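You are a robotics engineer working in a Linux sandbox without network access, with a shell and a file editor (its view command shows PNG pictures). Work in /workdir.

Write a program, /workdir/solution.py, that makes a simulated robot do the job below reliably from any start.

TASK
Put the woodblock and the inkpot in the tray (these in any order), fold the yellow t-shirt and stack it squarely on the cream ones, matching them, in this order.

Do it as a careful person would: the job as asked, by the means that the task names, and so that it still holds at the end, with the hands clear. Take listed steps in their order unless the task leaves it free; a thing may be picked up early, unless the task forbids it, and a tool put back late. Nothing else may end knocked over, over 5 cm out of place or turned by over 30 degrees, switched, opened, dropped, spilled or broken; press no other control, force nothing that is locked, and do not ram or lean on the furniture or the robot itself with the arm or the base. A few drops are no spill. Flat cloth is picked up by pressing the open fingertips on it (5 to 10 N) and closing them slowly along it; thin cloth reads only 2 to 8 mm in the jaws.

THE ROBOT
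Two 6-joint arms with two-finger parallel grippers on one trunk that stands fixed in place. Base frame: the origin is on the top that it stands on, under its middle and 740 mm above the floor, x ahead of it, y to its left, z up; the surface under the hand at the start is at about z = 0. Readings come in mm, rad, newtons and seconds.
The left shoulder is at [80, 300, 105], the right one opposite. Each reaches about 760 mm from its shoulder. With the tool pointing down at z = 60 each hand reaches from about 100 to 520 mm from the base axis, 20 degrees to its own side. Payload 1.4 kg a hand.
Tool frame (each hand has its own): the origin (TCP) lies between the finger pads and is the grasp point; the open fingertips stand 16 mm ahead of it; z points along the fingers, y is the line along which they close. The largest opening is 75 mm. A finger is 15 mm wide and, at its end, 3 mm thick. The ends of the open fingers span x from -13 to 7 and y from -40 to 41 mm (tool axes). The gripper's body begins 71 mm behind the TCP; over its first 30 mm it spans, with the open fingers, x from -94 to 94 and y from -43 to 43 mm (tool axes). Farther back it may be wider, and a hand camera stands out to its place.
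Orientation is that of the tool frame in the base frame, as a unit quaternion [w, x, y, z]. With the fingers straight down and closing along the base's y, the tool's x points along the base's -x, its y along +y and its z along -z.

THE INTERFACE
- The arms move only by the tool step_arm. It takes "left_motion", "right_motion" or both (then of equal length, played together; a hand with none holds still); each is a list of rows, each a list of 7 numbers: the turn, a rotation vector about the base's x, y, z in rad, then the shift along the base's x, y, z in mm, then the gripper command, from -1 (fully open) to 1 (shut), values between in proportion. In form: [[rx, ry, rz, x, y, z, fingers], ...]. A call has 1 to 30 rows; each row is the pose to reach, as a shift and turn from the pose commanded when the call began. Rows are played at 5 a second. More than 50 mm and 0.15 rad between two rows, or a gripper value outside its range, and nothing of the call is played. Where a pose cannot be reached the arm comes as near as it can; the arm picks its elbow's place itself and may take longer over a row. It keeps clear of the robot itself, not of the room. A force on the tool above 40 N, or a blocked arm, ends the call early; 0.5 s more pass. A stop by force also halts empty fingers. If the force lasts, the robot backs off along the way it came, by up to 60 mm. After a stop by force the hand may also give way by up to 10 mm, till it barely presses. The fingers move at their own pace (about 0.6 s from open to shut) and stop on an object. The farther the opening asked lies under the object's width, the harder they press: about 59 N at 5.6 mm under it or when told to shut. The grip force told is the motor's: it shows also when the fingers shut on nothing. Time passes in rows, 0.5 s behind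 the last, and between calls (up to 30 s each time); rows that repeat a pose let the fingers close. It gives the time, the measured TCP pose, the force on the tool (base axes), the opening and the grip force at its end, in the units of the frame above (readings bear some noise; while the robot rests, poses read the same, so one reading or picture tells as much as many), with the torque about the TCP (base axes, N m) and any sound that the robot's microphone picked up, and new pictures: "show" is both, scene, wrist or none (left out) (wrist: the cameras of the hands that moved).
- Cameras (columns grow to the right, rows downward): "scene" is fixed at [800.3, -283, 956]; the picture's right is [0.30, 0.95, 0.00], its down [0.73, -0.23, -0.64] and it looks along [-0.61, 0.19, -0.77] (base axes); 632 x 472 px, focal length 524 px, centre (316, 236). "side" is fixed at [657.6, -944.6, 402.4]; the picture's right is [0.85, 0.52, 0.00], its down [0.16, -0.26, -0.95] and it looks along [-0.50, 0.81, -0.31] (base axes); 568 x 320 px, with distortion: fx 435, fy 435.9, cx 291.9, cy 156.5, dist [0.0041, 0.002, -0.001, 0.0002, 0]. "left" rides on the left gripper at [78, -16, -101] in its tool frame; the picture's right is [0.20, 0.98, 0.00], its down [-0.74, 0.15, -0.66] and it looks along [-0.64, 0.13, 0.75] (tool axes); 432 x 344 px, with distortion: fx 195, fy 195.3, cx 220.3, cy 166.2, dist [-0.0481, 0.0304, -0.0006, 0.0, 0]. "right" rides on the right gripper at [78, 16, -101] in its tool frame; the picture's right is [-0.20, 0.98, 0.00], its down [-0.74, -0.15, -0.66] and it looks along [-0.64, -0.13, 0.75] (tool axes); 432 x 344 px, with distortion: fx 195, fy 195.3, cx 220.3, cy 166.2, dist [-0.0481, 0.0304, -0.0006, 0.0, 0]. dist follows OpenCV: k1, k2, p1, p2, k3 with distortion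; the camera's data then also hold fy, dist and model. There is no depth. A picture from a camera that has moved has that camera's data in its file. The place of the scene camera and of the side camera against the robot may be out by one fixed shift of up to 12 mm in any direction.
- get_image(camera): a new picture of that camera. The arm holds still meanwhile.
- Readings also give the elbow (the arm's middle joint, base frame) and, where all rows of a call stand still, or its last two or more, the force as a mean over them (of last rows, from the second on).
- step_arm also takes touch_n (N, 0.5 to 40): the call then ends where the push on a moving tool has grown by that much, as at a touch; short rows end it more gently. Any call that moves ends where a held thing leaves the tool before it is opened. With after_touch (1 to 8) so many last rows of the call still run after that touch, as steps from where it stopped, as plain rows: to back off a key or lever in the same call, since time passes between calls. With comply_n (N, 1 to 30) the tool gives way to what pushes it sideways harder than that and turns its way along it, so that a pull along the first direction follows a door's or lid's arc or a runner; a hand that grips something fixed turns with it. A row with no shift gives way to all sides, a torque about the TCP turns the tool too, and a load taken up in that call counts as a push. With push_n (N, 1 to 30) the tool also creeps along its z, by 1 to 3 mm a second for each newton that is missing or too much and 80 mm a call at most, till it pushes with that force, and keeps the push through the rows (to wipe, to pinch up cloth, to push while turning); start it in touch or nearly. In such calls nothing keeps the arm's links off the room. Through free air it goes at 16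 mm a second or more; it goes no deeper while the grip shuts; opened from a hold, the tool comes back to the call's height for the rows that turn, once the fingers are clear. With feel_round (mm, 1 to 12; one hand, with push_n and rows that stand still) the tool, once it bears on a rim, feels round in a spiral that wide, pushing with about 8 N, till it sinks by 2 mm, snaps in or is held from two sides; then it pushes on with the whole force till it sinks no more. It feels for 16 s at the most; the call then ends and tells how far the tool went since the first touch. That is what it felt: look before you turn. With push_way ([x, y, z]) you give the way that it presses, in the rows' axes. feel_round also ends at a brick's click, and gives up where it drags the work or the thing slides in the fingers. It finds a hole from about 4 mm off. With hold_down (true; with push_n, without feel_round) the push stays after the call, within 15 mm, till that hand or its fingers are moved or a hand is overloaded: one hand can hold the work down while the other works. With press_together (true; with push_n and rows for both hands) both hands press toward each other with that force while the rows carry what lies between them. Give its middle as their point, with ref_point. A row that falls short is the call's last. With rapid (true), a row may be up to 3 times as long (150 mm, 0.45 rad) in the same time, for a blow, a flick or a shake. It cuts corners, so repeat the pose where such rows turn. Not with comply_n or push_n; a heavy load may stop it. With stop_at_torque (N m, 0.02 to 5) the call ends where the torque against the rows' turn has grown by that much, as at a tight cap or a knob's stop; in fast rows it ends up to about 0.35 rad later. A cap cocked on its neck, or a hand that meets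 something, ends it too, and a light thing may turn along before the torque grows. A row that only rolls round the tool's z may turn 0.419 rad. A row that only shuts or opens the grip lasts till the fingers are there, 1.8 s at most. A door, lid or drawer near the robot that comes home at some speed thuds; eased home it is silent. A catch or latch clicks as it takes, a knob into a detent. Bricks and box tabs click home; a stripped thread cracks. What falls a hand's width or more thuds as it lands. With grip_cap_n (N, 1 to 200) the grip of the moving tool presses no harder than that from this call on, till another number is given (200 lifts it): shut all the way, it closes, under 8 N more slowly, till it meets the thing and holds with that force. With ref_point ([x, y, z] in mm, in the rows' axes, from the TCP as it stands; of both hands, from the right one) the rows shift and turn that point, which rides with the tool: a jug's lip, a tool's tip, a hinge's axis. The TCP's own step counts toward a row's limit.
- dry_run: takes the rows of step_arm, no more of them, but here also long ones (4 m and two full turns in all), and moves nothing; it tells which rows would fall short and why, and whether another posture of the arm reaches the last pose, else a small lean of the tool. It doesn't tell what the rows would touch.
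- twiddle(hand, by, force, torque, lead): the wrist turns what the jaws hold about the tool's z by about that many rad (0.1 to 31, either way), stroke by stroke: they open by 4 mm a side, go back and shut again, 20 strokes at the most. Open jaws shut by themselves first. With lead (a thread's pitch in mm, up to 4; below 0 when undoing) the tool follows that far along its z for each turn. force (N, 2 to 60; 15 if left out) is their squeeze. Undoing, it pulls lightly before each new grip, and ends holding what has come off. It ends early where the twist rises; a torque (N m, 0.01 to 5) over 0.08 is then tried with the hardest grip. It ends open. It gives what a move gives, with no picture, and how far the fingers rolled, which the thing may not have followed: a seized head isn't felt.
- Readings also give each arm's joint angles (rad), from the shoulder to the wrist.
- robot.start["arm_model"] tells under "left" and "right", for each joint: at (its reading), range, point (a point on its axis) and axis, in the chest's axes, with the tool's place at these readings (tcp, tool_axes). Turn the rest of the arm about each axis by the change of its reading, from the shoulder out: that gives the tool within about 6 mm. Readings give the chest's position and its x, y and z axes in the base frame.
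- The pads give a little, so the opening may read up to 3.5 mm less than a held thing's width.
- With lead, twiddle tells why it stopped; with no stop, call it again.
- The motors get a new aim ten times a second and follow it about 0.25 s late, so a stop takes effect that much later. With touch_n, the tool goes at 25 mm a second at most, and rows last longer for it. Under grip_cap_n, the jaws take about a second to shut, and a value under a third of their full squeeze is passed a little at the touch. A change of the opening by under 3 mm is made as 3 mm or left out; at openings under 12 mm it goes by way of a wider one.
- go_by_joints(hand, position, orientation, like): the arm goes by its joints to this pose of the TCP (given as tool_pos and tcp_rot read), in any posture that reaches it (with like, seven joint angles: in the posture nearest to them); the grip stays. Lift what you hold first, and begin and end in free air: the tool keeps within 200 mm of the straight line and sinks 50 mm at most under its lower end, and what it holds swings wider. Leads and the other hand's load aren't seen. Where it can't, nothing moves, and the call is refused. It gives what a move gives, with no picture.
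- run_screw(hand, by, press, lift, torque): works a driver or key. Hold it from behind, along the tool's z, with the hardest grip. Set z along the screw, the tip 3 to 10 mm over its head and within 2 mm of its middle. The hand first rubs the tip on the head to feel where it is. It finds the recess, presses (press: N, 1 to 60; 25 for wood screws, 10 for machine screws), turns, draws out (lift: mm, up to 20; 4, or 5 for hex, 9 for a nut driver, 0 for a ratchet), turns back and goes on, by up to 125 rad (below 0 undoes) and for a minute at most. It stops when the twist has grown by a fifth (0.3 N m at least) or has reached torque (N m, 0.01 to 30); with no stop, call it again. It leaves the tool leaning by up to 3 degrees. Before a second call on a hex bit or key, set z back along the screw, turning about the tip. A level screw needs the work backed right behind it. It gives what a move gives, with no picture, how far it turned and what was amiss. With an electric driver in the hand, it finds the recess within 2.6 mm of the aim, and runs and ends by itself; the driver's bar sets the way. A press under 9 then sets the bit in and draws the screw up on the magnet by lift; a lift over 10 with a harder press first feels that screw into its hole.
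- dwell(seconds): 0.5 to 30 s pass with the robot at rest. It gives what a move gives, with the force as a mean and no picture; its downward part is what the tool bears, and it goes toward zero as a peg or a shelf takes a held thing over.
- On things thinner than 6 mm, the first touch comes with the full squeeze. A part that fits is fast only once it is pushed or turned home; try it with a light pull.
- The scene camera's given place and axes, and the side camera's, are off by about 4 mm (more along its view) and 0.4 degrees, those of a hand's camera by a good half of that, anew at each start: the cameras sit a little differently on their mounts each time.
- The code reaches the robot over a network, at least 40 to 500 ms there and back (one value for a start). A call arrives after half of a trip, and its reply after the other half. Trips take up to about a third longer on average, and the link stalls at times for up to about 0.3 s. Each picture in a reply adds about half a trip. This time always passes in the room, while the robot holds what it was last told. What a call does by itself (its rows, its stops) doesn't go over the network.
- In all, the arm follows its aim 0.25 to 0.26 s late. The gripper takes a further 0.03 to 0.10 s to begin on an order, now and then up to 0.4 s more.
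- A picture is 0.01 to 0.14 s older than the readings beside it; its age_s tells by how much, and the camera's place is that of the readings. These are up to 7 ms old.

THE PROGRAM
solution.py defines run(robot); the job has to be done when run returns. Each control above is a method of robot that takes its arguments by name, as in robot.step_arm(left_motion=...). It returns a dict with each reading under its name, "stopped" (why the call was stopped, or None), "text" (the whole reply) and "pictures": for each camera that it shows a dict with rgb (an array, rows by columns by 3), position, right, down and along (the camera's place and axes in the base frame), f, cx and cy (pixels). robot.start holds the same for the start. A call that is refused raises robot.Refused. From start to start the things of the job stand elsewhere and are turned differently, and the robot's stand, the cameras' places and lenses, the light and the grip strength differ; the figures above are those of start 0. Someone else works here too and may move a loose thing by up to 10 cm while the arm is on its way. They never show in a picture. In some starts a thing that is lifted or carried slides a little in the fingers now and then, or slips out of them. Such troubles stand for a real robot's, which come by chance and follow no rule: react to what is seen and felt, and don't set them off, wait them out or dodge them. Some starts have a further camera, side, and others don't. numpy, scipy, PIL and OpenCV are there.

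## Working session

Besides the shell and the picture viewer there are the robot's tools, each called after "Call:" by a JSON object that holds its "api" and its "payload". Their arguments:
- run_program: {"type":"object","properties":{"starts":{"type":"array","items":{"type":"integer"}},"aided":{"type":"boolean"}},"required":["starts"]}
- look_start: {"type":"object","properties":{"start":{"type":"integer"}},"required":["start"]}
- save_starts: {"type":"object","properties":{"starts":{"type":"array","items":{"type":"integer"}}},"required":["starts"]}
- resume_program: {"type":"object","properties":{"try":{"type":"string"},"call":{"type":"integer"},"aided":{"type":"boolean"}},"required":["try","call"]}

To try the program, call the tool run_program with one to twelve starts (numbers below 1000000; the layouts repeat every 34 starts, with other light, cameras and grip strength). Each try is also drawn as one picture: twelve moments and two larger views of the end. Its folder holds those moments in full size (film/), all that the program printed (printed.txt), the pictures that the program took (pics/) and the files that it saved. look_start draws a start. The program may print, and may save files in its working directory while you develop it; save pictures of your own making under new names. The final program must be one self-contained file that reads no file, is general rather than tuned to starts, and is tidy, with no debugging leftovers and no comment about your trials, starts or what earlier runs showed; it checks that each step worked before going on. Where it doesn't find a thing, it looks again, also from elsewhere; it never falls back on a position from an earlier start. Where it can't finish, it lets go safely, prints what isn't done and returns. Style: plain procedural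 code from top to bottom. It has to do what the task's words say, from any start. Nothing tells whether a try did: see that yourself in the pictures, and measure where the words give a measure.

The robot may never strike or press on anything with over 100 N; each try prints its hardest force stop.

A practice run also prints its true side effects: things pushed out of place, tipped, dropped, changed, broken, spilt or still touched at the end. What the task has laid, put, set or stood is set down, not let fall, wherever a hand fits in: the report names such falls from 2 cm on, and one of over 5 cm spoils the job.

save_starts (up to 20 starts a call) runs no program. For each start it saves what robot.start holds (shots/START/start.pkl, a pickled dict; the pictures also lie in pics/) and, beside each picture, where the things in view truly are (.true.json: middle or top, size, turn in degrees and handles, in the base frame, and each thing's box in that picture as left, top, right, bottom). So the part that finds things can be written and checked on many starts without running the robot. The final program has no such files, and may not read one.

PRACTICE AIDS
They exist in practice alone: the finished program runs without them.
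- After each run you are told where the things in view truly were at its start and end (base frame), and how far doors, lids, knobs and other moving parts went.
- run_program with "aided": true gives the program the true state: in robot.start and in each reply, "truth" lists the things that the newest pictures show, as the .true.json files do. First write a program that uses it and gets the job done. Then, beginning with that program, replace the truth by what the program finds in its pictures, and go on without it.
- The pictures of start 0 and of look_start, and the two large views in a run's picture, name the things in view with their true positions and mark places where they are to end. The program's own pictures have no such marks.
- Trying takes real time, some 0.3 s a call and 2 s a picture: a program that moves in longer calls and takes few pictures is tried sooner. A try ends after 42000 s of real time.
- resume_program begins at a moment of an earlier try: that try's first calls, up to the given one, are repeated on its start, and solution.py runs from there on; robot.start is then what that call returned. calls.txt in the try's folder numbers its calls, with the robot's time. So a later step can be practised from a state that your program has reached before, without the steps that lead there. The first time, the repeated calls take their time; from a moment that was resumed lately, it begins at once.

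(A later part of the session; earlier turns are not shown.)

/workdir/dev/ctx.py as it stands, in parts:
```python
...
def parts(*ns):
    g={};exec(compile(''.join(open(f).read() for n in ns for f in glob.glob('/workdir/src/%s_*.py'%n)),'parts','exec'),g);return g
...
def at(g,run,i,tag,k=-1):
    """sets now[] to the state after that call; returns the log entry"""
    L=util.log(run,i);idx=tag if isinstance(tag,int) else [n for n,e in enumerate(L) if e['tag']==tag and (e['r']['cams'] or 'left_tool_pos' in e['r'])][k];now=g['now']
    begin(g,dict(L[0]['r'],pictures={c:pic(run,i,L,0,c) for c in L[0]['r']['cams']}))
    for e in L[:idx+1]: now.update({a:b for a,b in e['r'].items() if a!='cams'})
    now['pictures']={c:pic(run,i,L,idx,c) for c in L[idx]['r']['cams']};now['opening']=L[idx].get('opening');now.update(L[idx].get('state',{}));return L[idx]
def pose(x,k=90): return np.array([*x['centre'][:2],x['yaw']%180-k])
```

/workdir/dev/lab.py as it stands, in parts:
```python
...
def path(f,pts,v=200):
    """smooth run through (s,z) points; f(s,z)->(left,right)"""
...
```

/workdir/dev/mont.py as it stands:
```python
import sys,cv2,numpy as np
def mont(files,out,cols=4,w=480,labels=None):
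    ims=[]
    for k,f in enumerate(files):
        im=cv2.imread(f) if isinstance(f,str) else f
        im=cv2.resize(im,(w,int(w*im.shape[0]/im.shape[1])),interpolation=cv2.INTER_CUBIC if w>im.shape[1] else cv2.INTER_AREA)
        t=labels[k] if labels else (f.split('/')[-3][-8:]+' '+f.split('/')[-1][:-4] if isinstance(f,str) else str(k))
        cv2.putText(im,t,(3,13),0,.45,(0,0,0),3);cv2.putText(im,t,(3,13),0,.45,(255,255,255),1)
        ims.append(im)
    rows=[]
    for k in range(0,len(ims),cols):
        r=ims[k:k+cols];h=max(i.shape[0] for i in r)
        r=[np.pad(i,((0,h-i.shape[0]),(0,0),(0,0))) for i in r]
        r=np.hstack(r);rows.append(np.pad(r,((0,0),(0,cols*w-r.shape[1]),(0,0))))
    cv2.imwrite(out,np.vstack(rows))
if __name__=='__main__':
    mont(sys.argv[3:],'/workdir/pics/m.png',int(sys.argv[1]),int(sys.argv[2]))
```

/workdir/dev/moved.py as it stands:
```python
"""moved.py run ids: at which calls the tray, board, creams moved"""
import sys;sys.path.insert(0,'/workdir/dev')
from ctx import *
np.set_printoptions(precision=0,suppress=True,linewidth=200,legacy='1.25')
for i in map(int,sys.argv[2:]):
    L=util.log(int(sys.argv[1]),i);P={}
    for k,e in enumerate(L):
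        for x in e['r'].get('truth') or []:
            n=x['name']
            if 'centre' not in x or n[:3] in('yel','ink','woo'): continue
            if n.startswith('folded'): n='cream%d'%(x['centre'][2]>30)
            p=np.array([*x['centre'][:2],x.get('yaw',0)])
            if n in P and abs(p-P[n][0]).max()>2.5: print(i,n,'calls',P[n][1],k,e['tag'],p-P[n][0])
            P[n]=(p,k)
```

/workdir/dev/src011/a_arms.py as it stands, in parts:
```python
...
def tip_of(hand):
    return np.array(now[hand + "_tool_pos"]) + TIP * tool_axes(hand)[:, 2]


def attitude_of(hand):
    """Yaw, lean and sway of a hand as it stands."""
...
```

View /workdir/pics/m1.png

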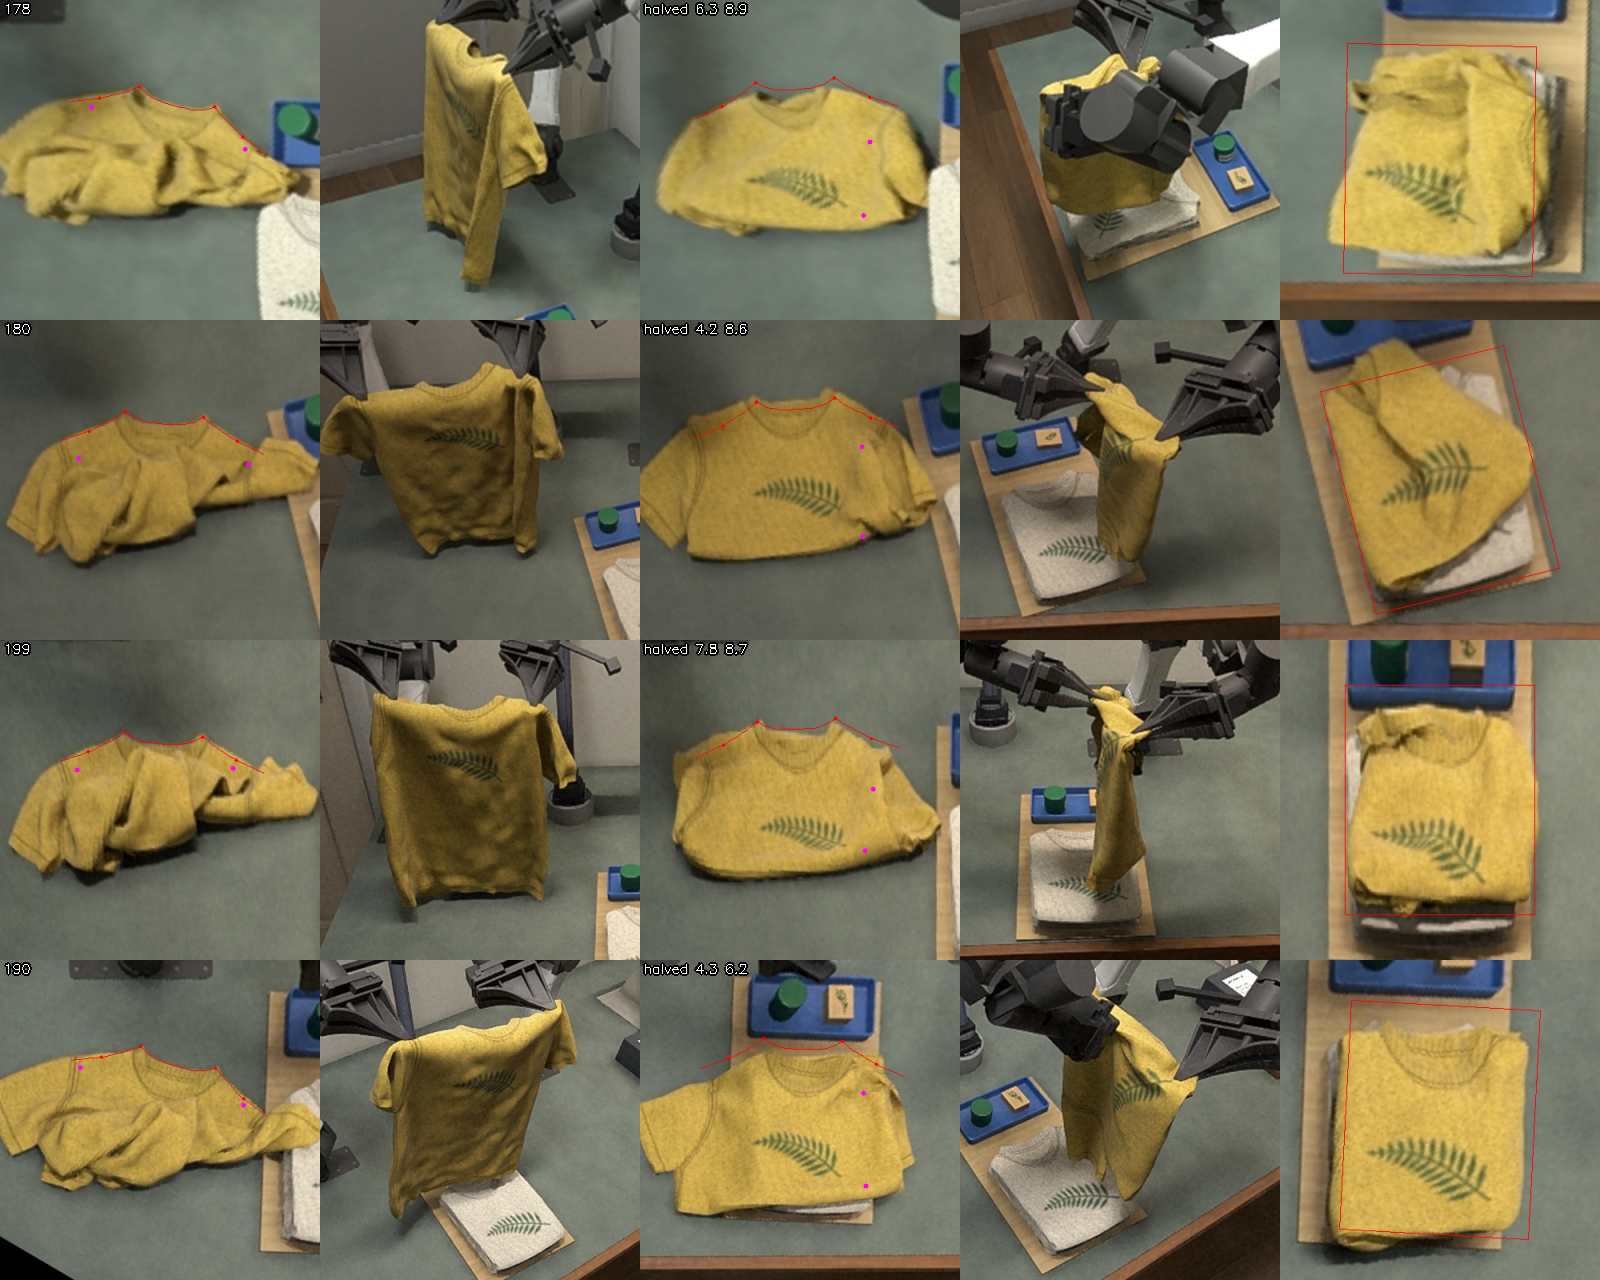

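View /workdir/pics/m2.png

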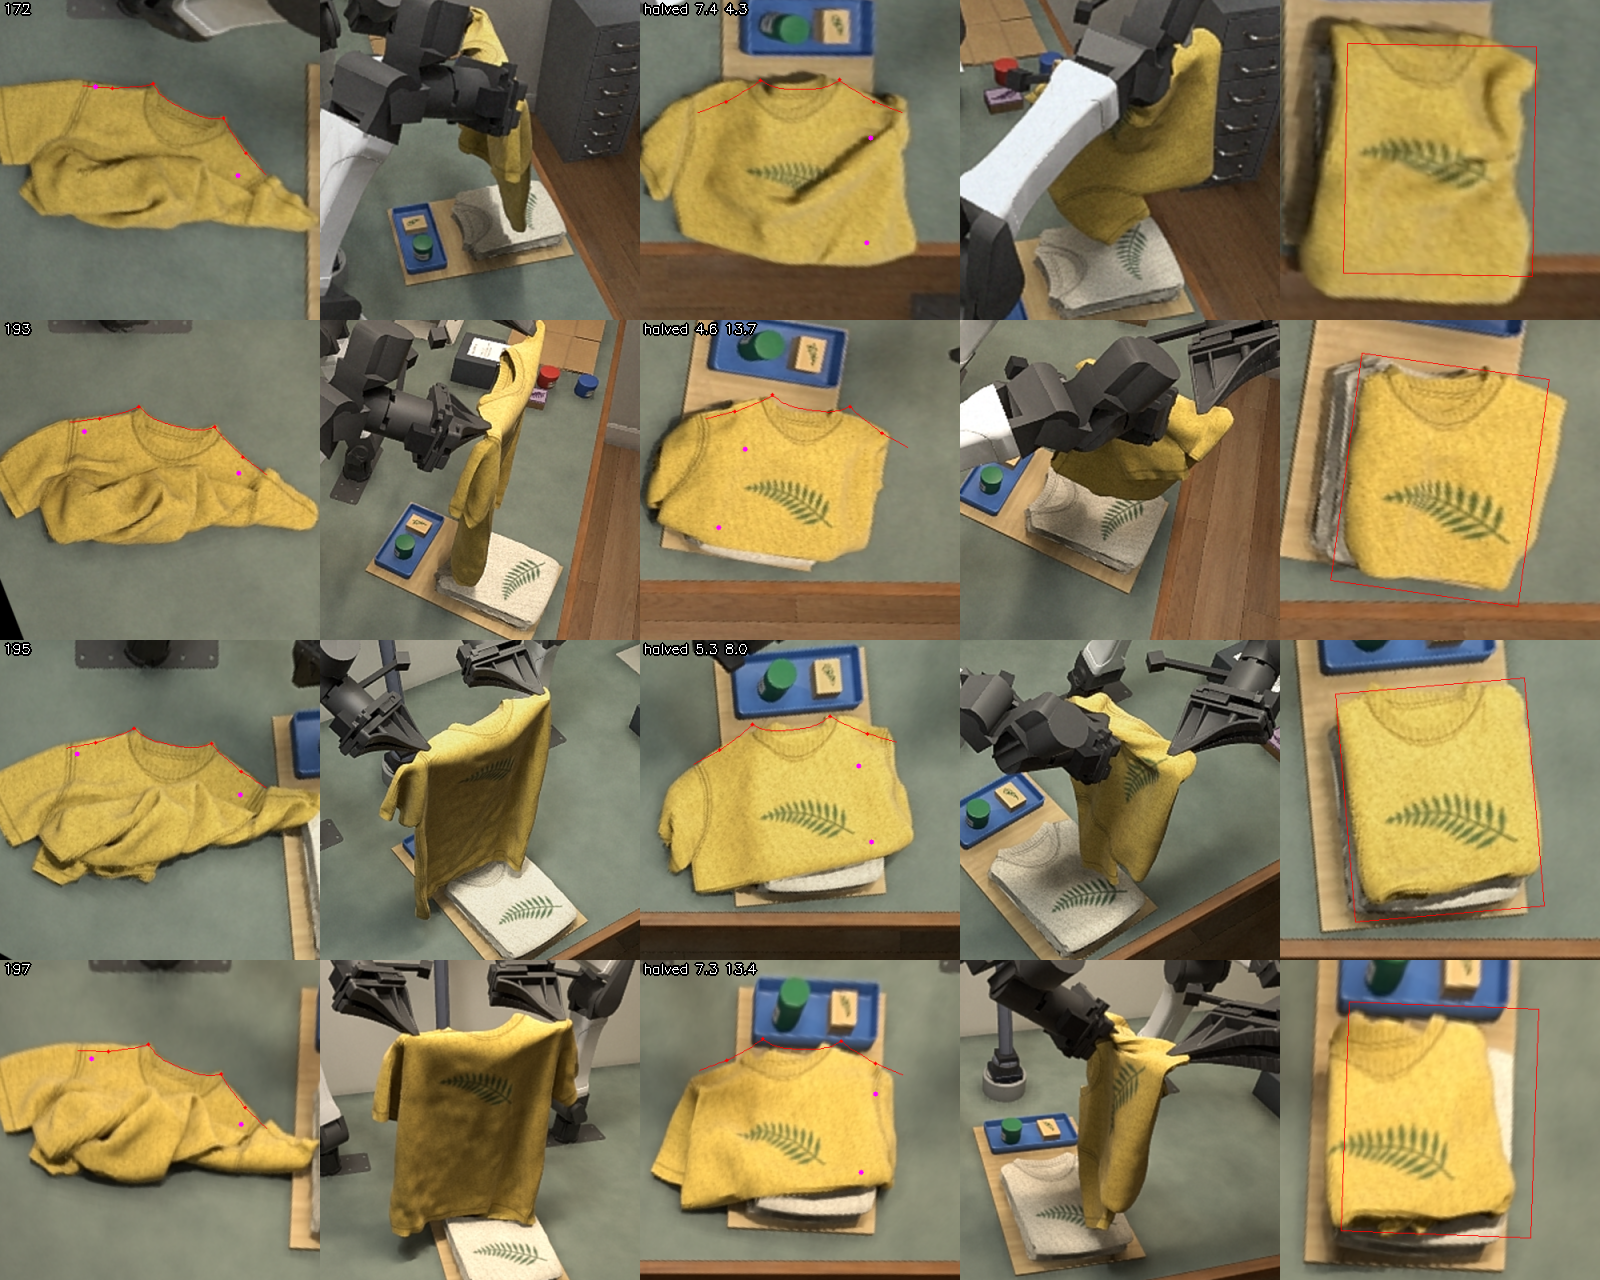

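View /workdir/pics/m3.png

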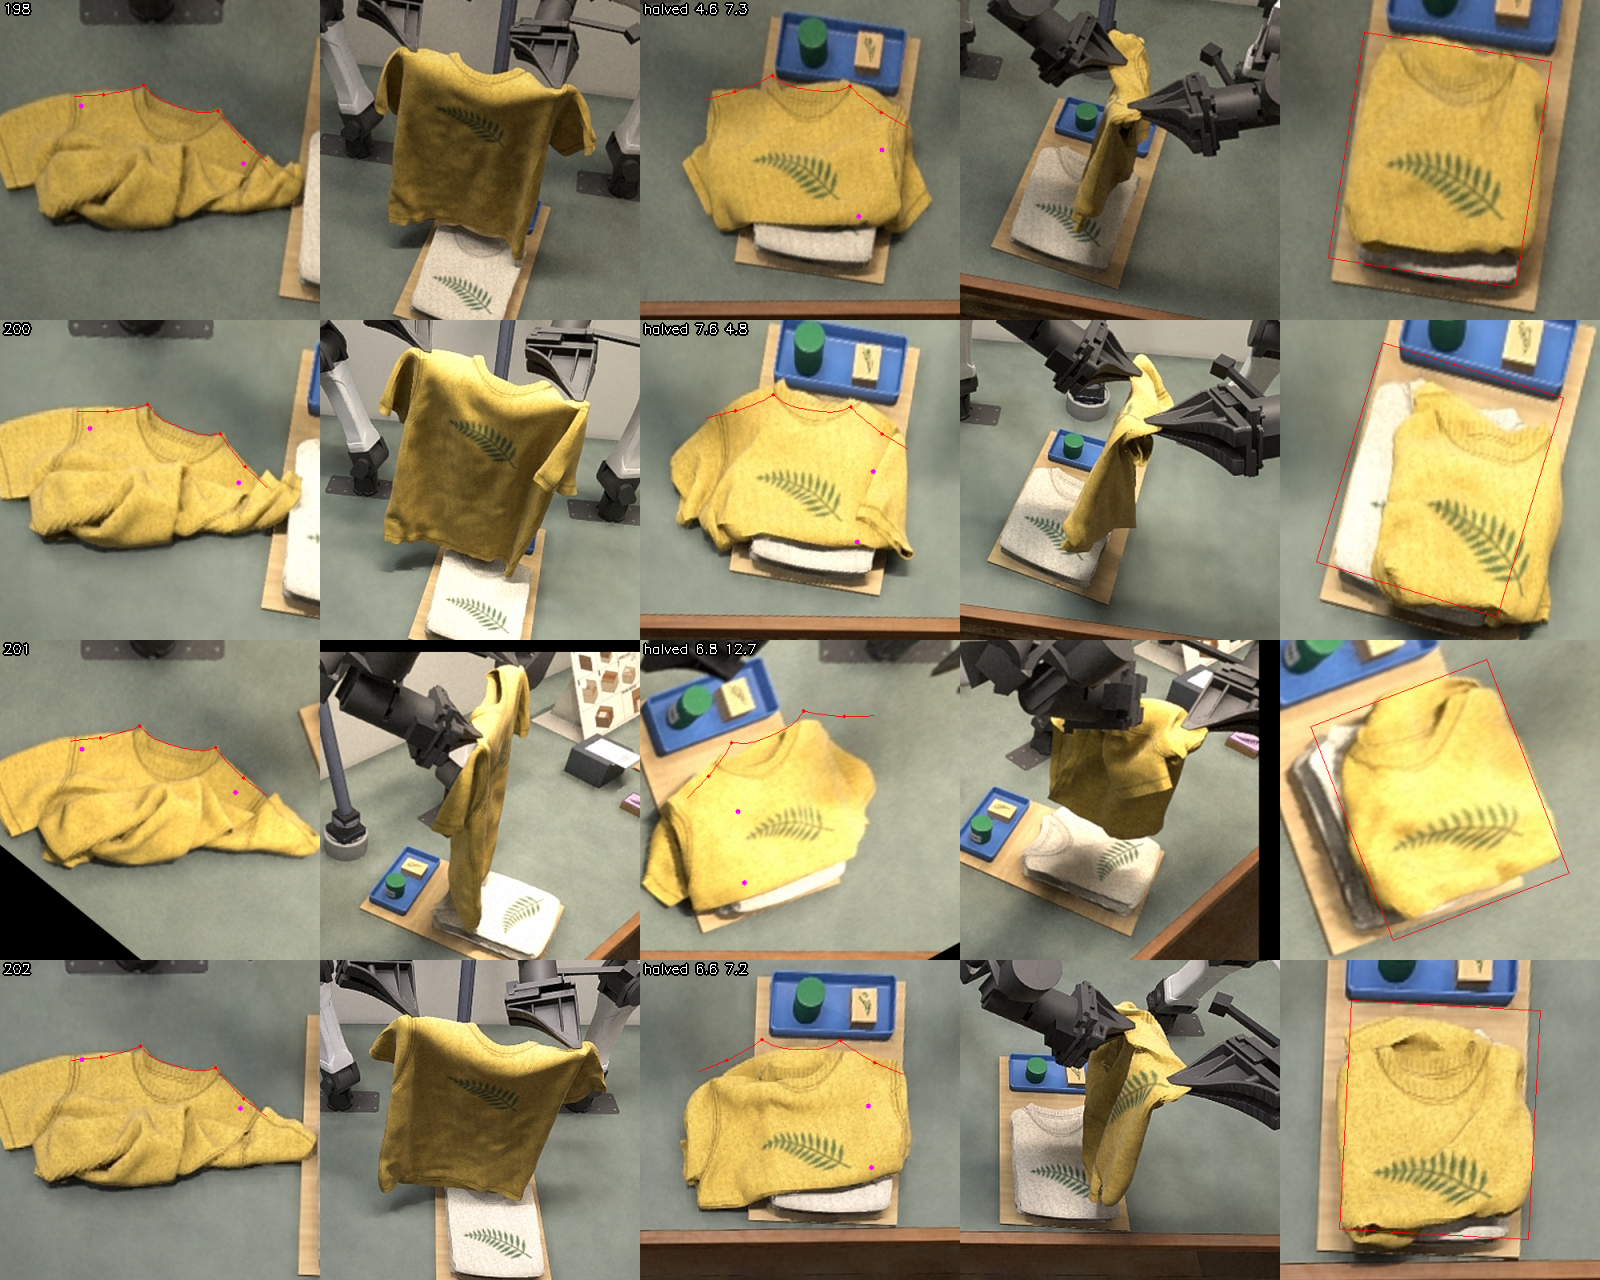

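```bash
cd /workdir && python3 dev/moved.py 11 178 180 199 200 | cut -c1-400; cat dev/wr.py; python3 - <<'EOF'
import sys;sys.path.insert(0,'/workdir/dev')
from ctx import *
g=parts('a','b','c');globals().update({k:v for k,v in g.items() if k[0]!='_'})
np.set_printoptions(precision=0,suppress=True,linewidth=220,legacy='1.25')
L=util.log(11,200)
for n,e in enumerate(L):
    r=e['r'];c=[x for x in r.get('truth') or [] if x['name'].startswith('folded') and x['centre'][2]>30]
    if n>14 and 'left_tool_pos' in r:
        at(g,11,200,n);print(n,e['tag'],list(r['cams']),tip_of('left'),np.array(attitude_of('left')),tip_of('right'),np.array(attitude_of('right')),np.array(r['left_force']),np.array(r['right_force']),pose(c[0]) if c else '')
EOF
```

```text
178 stock board calls 17 18 slide_board [  -2. -111.   -1.]
178 cream0 calls 17 18 slide_board [  -3. -110.   -1.]
178 cream1 calls 17 18 slide_board [  -2. -110.   -1.]
178 tray calls 17 18 slide_board [  -2. -108.   -1.]
178 stock board calls 63 64 slide_board [  7. 108.  -3.]
178 cream0 calls 63 64 slide_board [  8. 107.  -3.]
178 cream1 calls 63 64 slide_board [  7. 104.  -2.]
178 tray calls 63 64 slide_board [  8. 113.  -3.]
180 stock board calls 19 20 slide_board [  26. -129.    6.]
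180 cream0 calls 19 20 slide_board [  25. -122.    6.]
180 cream1 calls 19 20 slide_board [  24. -121.    6.]
180 tray calls 19 20 slide_board [  27. -141.    6.]
180 stock board calls 68 69 slide_board [ -4. 114. -12.]
180 cream0 calls 68 69 slide_board [ -3. 106. -12.]
180 cream1 calls 68 69 slide_board [ -1. 100. -12.]
180 tray calls 68 69 slide_board [ -7. 137. -12.]
180 stock board calls 69 70 slide_board.let_go [-2.  4. -1.]
180 cream0 calls 69 70 slide_board.let_go [ 0.  4. -1.]
180 cream1 calls 69 70 slide_board.let_go [-2.  3. -1.]
180 tray calls 69 70 slide_board.let_go [-2.  6. -1.]
199 stock board calls 17 18 slide_board [  -3. -198.   -2.]
199 cream1 calls 17 18 slide_board [  -3. -201.   -3.]
199 cream0 calls 17 18 slide_board [   0. -198.   -3.]
199 tray calls 17 18 slide_board [  -3. -192.   -2.]
199 stock board calls 63 64 slide_board [ 12. 153.  -2.]
199 cream0 calls 63 64 slide_board [ 12. 152.  -1.]
199 cream1 calls 63 64 slide_board [ 12. 151.  -1.]
199 tray calls 63 64 slide_board [ 11. 146.  -1.]
199 stock board calls 64 65 slide_board.let_go [-10.  23.   0.]
199 cream1 calls 64 65 slide_board.let_go [-9. 22. -1.]
199 cream0 calls 64 65 slide_board.let_go [-9. 23. -1.]
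199 tray calls 64 65 slide_board.let_go [-9. 24. -1.]
200 cream1 calls 36 37 take_side.pinch [-3. -9. -3.]
200 cream0 calls 36 37 take_side.pinch [ -2. -10.  -2.]
200 cream1 calls 37 38 take_side.hover [-10. -19.  -4.]
200 stock board calls 37 38 take_side.hover [ -9. -14.  -4.]
200 cream0 calls 37 38 take_side.hover [-10. -20.  -5.]
200 tray calls 37 38 take_side.hover [-7. -4. -4.]
200 cream1 calls 40 41 fold_sides.carry [-3. -4. -1.]
"""wr.py run tag:cam:k,... ids : raw pictures"""
import sys;sys.path.insert(0,'/workdir/dev')
from ctx import *
import os
run=int(sys.argv[1]);specs=[s.split(':') for s in sys.argv[2].split(',')];ims=[];labs=[]
for i in map(int,sys.argv[3:]):
    L=util.log(run,i)
    for tag,cam,k in specs:
        idx=[n for n,e in enumerate(L) if e['tag']==tag and cam in e['r']['cams']]
        try: n=idx[int(k)];ims.append(pic(run,i,L,n,cam)['rgb'][...,::-1].copy());labs.append('%d %d %s %s'%(i,n,tag[-14:],cam))
        except IndexError: ims.append(np.zeros((344,432,3),np.uint8));labs.append('')
mont(ims,'/workdir/pics/m.png',int(os.environ.get('C',len(specs))),int(os.environ.get('W',432)),labs)
15 survey.clear_view ['scene'] [251. 190. 172.] [-30.  11.   0.] [ 279. -300.  170.] [ 0. 15. -0.] [-0. -1.  0.] [ 0. -0. -1.] [370.  -3.  -8.]
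16 sight_pile.hover ['left'] [463.  46.  65.] [-8. 14. -1.] [ 279. -300.  170.] [ 0. 15. -0.] [ 0. -1. -1.] [-0. -1. -0.] [370.  -3.  -8.]
17 sight_pile.hover ['right', 'left'] [290. 359. 172.] [-0. 15. -4.] [326.  63.  66.] [-8. 10. -0.] [1. 0. 1.] [-2. -0. -0.] [370.  -3.  -8.]
18 drag_out.clear_view ['scene'] [272. 354. 170.] [15. 15. -6.] [ 214. -143.  174.] [45. 16. 10.] [ 2. -1.  1.] [0. 1. 1.] [370.  -3.  -8.]
19 drag_out.hover ['right'] [272. 354. 170.] [15. 15. -6.] [ 157. -490.   35.] [40. -1.  0.] [0. 0. 1.] [0. 0. 1.] [370.  -3.  -8.]
20 drag_out.pinch ['right'] [272. 354. 170.] [15. 15. -6.] [ 174. -478.    8.] [40. -0. -0.] [0. 0. 1.] [-1.  1. -1.] [370.  -3.  -8.]
21 drag_out.pinch ['right'] [272. 354. 170.] [15. 15. -6.] [ 181. -487.    2.] [40. -0. -3.] [ 0. -0. -1.] [-0.  1.  9.] [370.  -3.  -8.]
22 drag_out.carry [] [288. 221. 169.] [ 0. 15. -5.] [339. -75.  56.] [40.  5.  2.] [ 0. -0. -1.] [-0. -2.  1.] [370.  -3.  -8.]
23 drag_out.let_go ['right'] [288. 221. 169.] [ 0. 15. -5.] [337. -75.  95.] [40.  5.  2.] [-0.  1. -1.] [-1.  0. -2.] [370.  -3.  -8.]
24 take_shoulders.clear_view ['scene'] [276. 242. 171.] [-15.  15.  -4.] [ 216. -141.  178.] [45. 11.  1.] [ 0. -2. -1.] [ 1. -0.  0.] [370.  -3.  -8.]
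25 take_shoulders.hover ['right', 'left'] [ 273. -149.   33.] [-127.   25.   -0.] [ 190. -374.   30.] [-82.  -5.  -0.] [-0. -0. -1.] [ 0. -1.  0.] [370.  -3.  -8.]
26 take_shoulders.pinch ['right', 'left'] [ 282. -159.   14.] [-127.   25.    0.] [ 205. -369.    9.] [-82.  -5.   0.] [-1.  0.  0.] [-0.  0.  1.] [370.  -3.  -8.]
27 take_shoulders.pinch ['right', 'left'] [ 285. -164.   11.] [-127.   26.    2.] [ 211. -369.    2.] [-82.  -5.   2.] [ 1. -1.  8.] [-1. -1.  9.] [370.  -3.  -8.]
28 halve.carry ['scene'] [310.  84. 449.] [-113.  -10.   68.] [ 257. -138.  457.] [-68.  15.  68.] [ 0. -0. -0.] [ 1. -0. -1.] [370.  -3.  -8.]
30 halve.carry [] [521.  48. 235.] [-113.  -10.   41.] [ 484. -169.  227.] [-69.  16.  31.] [ 1. -1.  1.] [-3. -1. -2.] [370.  -3.  -8.]
31 halve.carry [] [317.  78.  73.] [-114.   -0.    0.] [ 293. -143.   79.] [-68.  -5.   0.] [-0.  0. -0.] [1. 1. 0.] [370.  -3.  -8.]
32 halve.carry [] [300.  79.  59.] [-114.    0.    1.] [ 271. -139.   53.] [-68.  -5.   0.] [ 2. -1.  1.] [1. 0. 0.] [370.  -3.  -8.]
33 halve.let_go ['right', 'left'] [295.  84.  99.] [-114.   -0.   -1.] [ 268. -141.   94.] [-69.  -5.  -1.] [-2.  1. -2.] [-2.  1. -2.] [370.  -3.  -8.]
34 take_side.clear_view ['scene'] [249. 188. 175.] [-30.  15.   5.] [ 251. -188.  174.] [30. 15.  5.] [ 1. -2.  1.] [0. 0. 2.] [370.  -3.  -8.]
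35 take_side.hover ['right', 'left'] [437.  51.  82.] [-9. 15.  0.] [ 288. -302.  171.] [-0. 15.  5.] [-4.  2. -1.] [-2.  0. -1.] [370.  -3.  -8.]
36 take_side.pinch ['left'] [438.  46.  58.] [-9. 15.  0.] [ 289. -302.  171.] [-0. 15.  5.] [ 1. -0.  2.] [ 0.  0. -0.] [370.  -3.  -8.]
37 take_side.pinch ['left'] [443.  53.  55.] [-9. 17.  1.] [ 289. -302.  171.] [-0. 15.  5.] [-0.  1. 11.] [ 0.  0. -0.] [367. -12. -11.]
38 take_side.hover ['right', 'left'] [440.  47.  36.] [ -9.  -1. -46.] [338.  68.  89.] [-9. 20.  0.] [-3.  0.  1.] [1. 1. 1.] [357. -31. -15.]
39 take_side.pinch ['right', 'left'] [440.  46.  34.] [ -9.  -1. -50.] [340.  66.  58.] [-9. 20.  1.] [-1.  2.  2.] [-3. -3.  1.] [357. -31. -15.]
40 take_side.pinch ['right'] [439.  46.  34.] [ -9.  -1. -50.] [343.  67.  53.] [-9. 21.  2.] [0. 0. 1.] [-1. -1. 11.] [357. -32. -16.]
41 fold_sides.carry ['scene'] [456.  39. 382.] [ -8.  29. -74.] [350.  42. 361.] [-8.  5. 62.] [ 0. -0.  0.] [ 1. -0. -0.] [354. -36. -17.]
43 fold_sides.carry [] [ 429. -118.  215.] [ -9.  17. -60.] [ 321. -109.  211.] [-8. -1. 36.] [ 1. -0.  0.] [ 1. -0.  2.] [354. -36. -17.]
44 fold_sides.carry [] [456.  33.  77.] [ -8.  -0. -60.] [348.  51.  81.] [-8. 20.  0.] [-0. -1.  1.] [-2. -4. -2.] [354. -36. -17.]
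45 fold_sides.carry [] [454.  41.  61.] [ -8.  -0. -60.] [348.  61.  62.] [-8. 20. -0.] [ 1.  0. -0.] [ 0. -0.  1.] [354. -36. -17.]
46 fold_sides.let_go ['right', 'left'] [458.  63.  97.] [ -8.  -0. -60.] [337.  62.  98.] [-8. 20. -0.] [0. 0. 0.] [-1. -2. -1.] [354. -36. -17.]
49 pat.hover ['right', 'left'] [331.  69. 115.] [-41.   5.  -0.] [ 292. -297.  171.] [-0. 15.  5.] [-2.  3. -1.] [-1. -1.  0.] [354. -36. -17.]
50 pat.pat [] [384. -77. 114.] [-49.  25.   0.] [ 292. -298.  170.] [-0. 15.  5.] [-2.  3. -3.] [1. 1. 1.] [354. -36. -17.]
51 pat.pat [] [307. -66. 118.] [-56.  15.  -0.] [ 292. -298.  170.] [-0. 15.  5.] [ 0. -1. -0.] [1. 0. 0.] [354. -36. -17.]
52 pat.hover ['right', 'left'] [292. 299. 165.] [-0. 15.  0.] [442. -85. 118.] [29. 15.  0.] [0. 0. 0.] [-1.  0.  0.] [354. -36. -17.]
53 pat.pat [] [292. 299. 165.] [ 0. 15.  0.] [442. -87. 111.] [29. 15.  0.] [-0. -0.  1.] [ 1.  1. -1.] [354. -36. -17.]
54 flaws.clear_view ['scene'] [281. 302. 171.] [ 0. 15.  0.] [ 252. -192.  172.] [30. 15. -0.] [ 1.  0. -0.] [1. 1. 2.] [354. -36. -17.]
56 flaws.views [] [281. 302. 171.] [ 0. 15.  0.] [ 300. -329.  168.] [ 0. 15. -1.] [ 0. -1.  0.] [2. 1. 0.] [354. -36. -17.]
57 flaws.views ['left'] [401. -51. 172.] [ -0.  20. -20.] [ 300. -329.  168.] [ 0. 15. -1.] [ 3. -2.  2.] [-1.  0.  0.] [354. -36. -17.]
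58 flaws.views ['left'] [307.  44. 167.] [  0.  19. -20.] [ 300. -329.  168.] [ 0. 15. -1.] [ 0. -1.  1.] [-0.  1. -0.] [354. -36. -17.]
```

```bash
cd /workdir && W=300 python3 dev/wr.py 11 halve.let_go:left:0,halve.let_go:right:0,take_side.hover:right:1,take_side.pinch:right:-1,fold_sides.let_go:right:0,flaws.views:left:1 178 199 197 201 202 180
```

```text
(no output)
```

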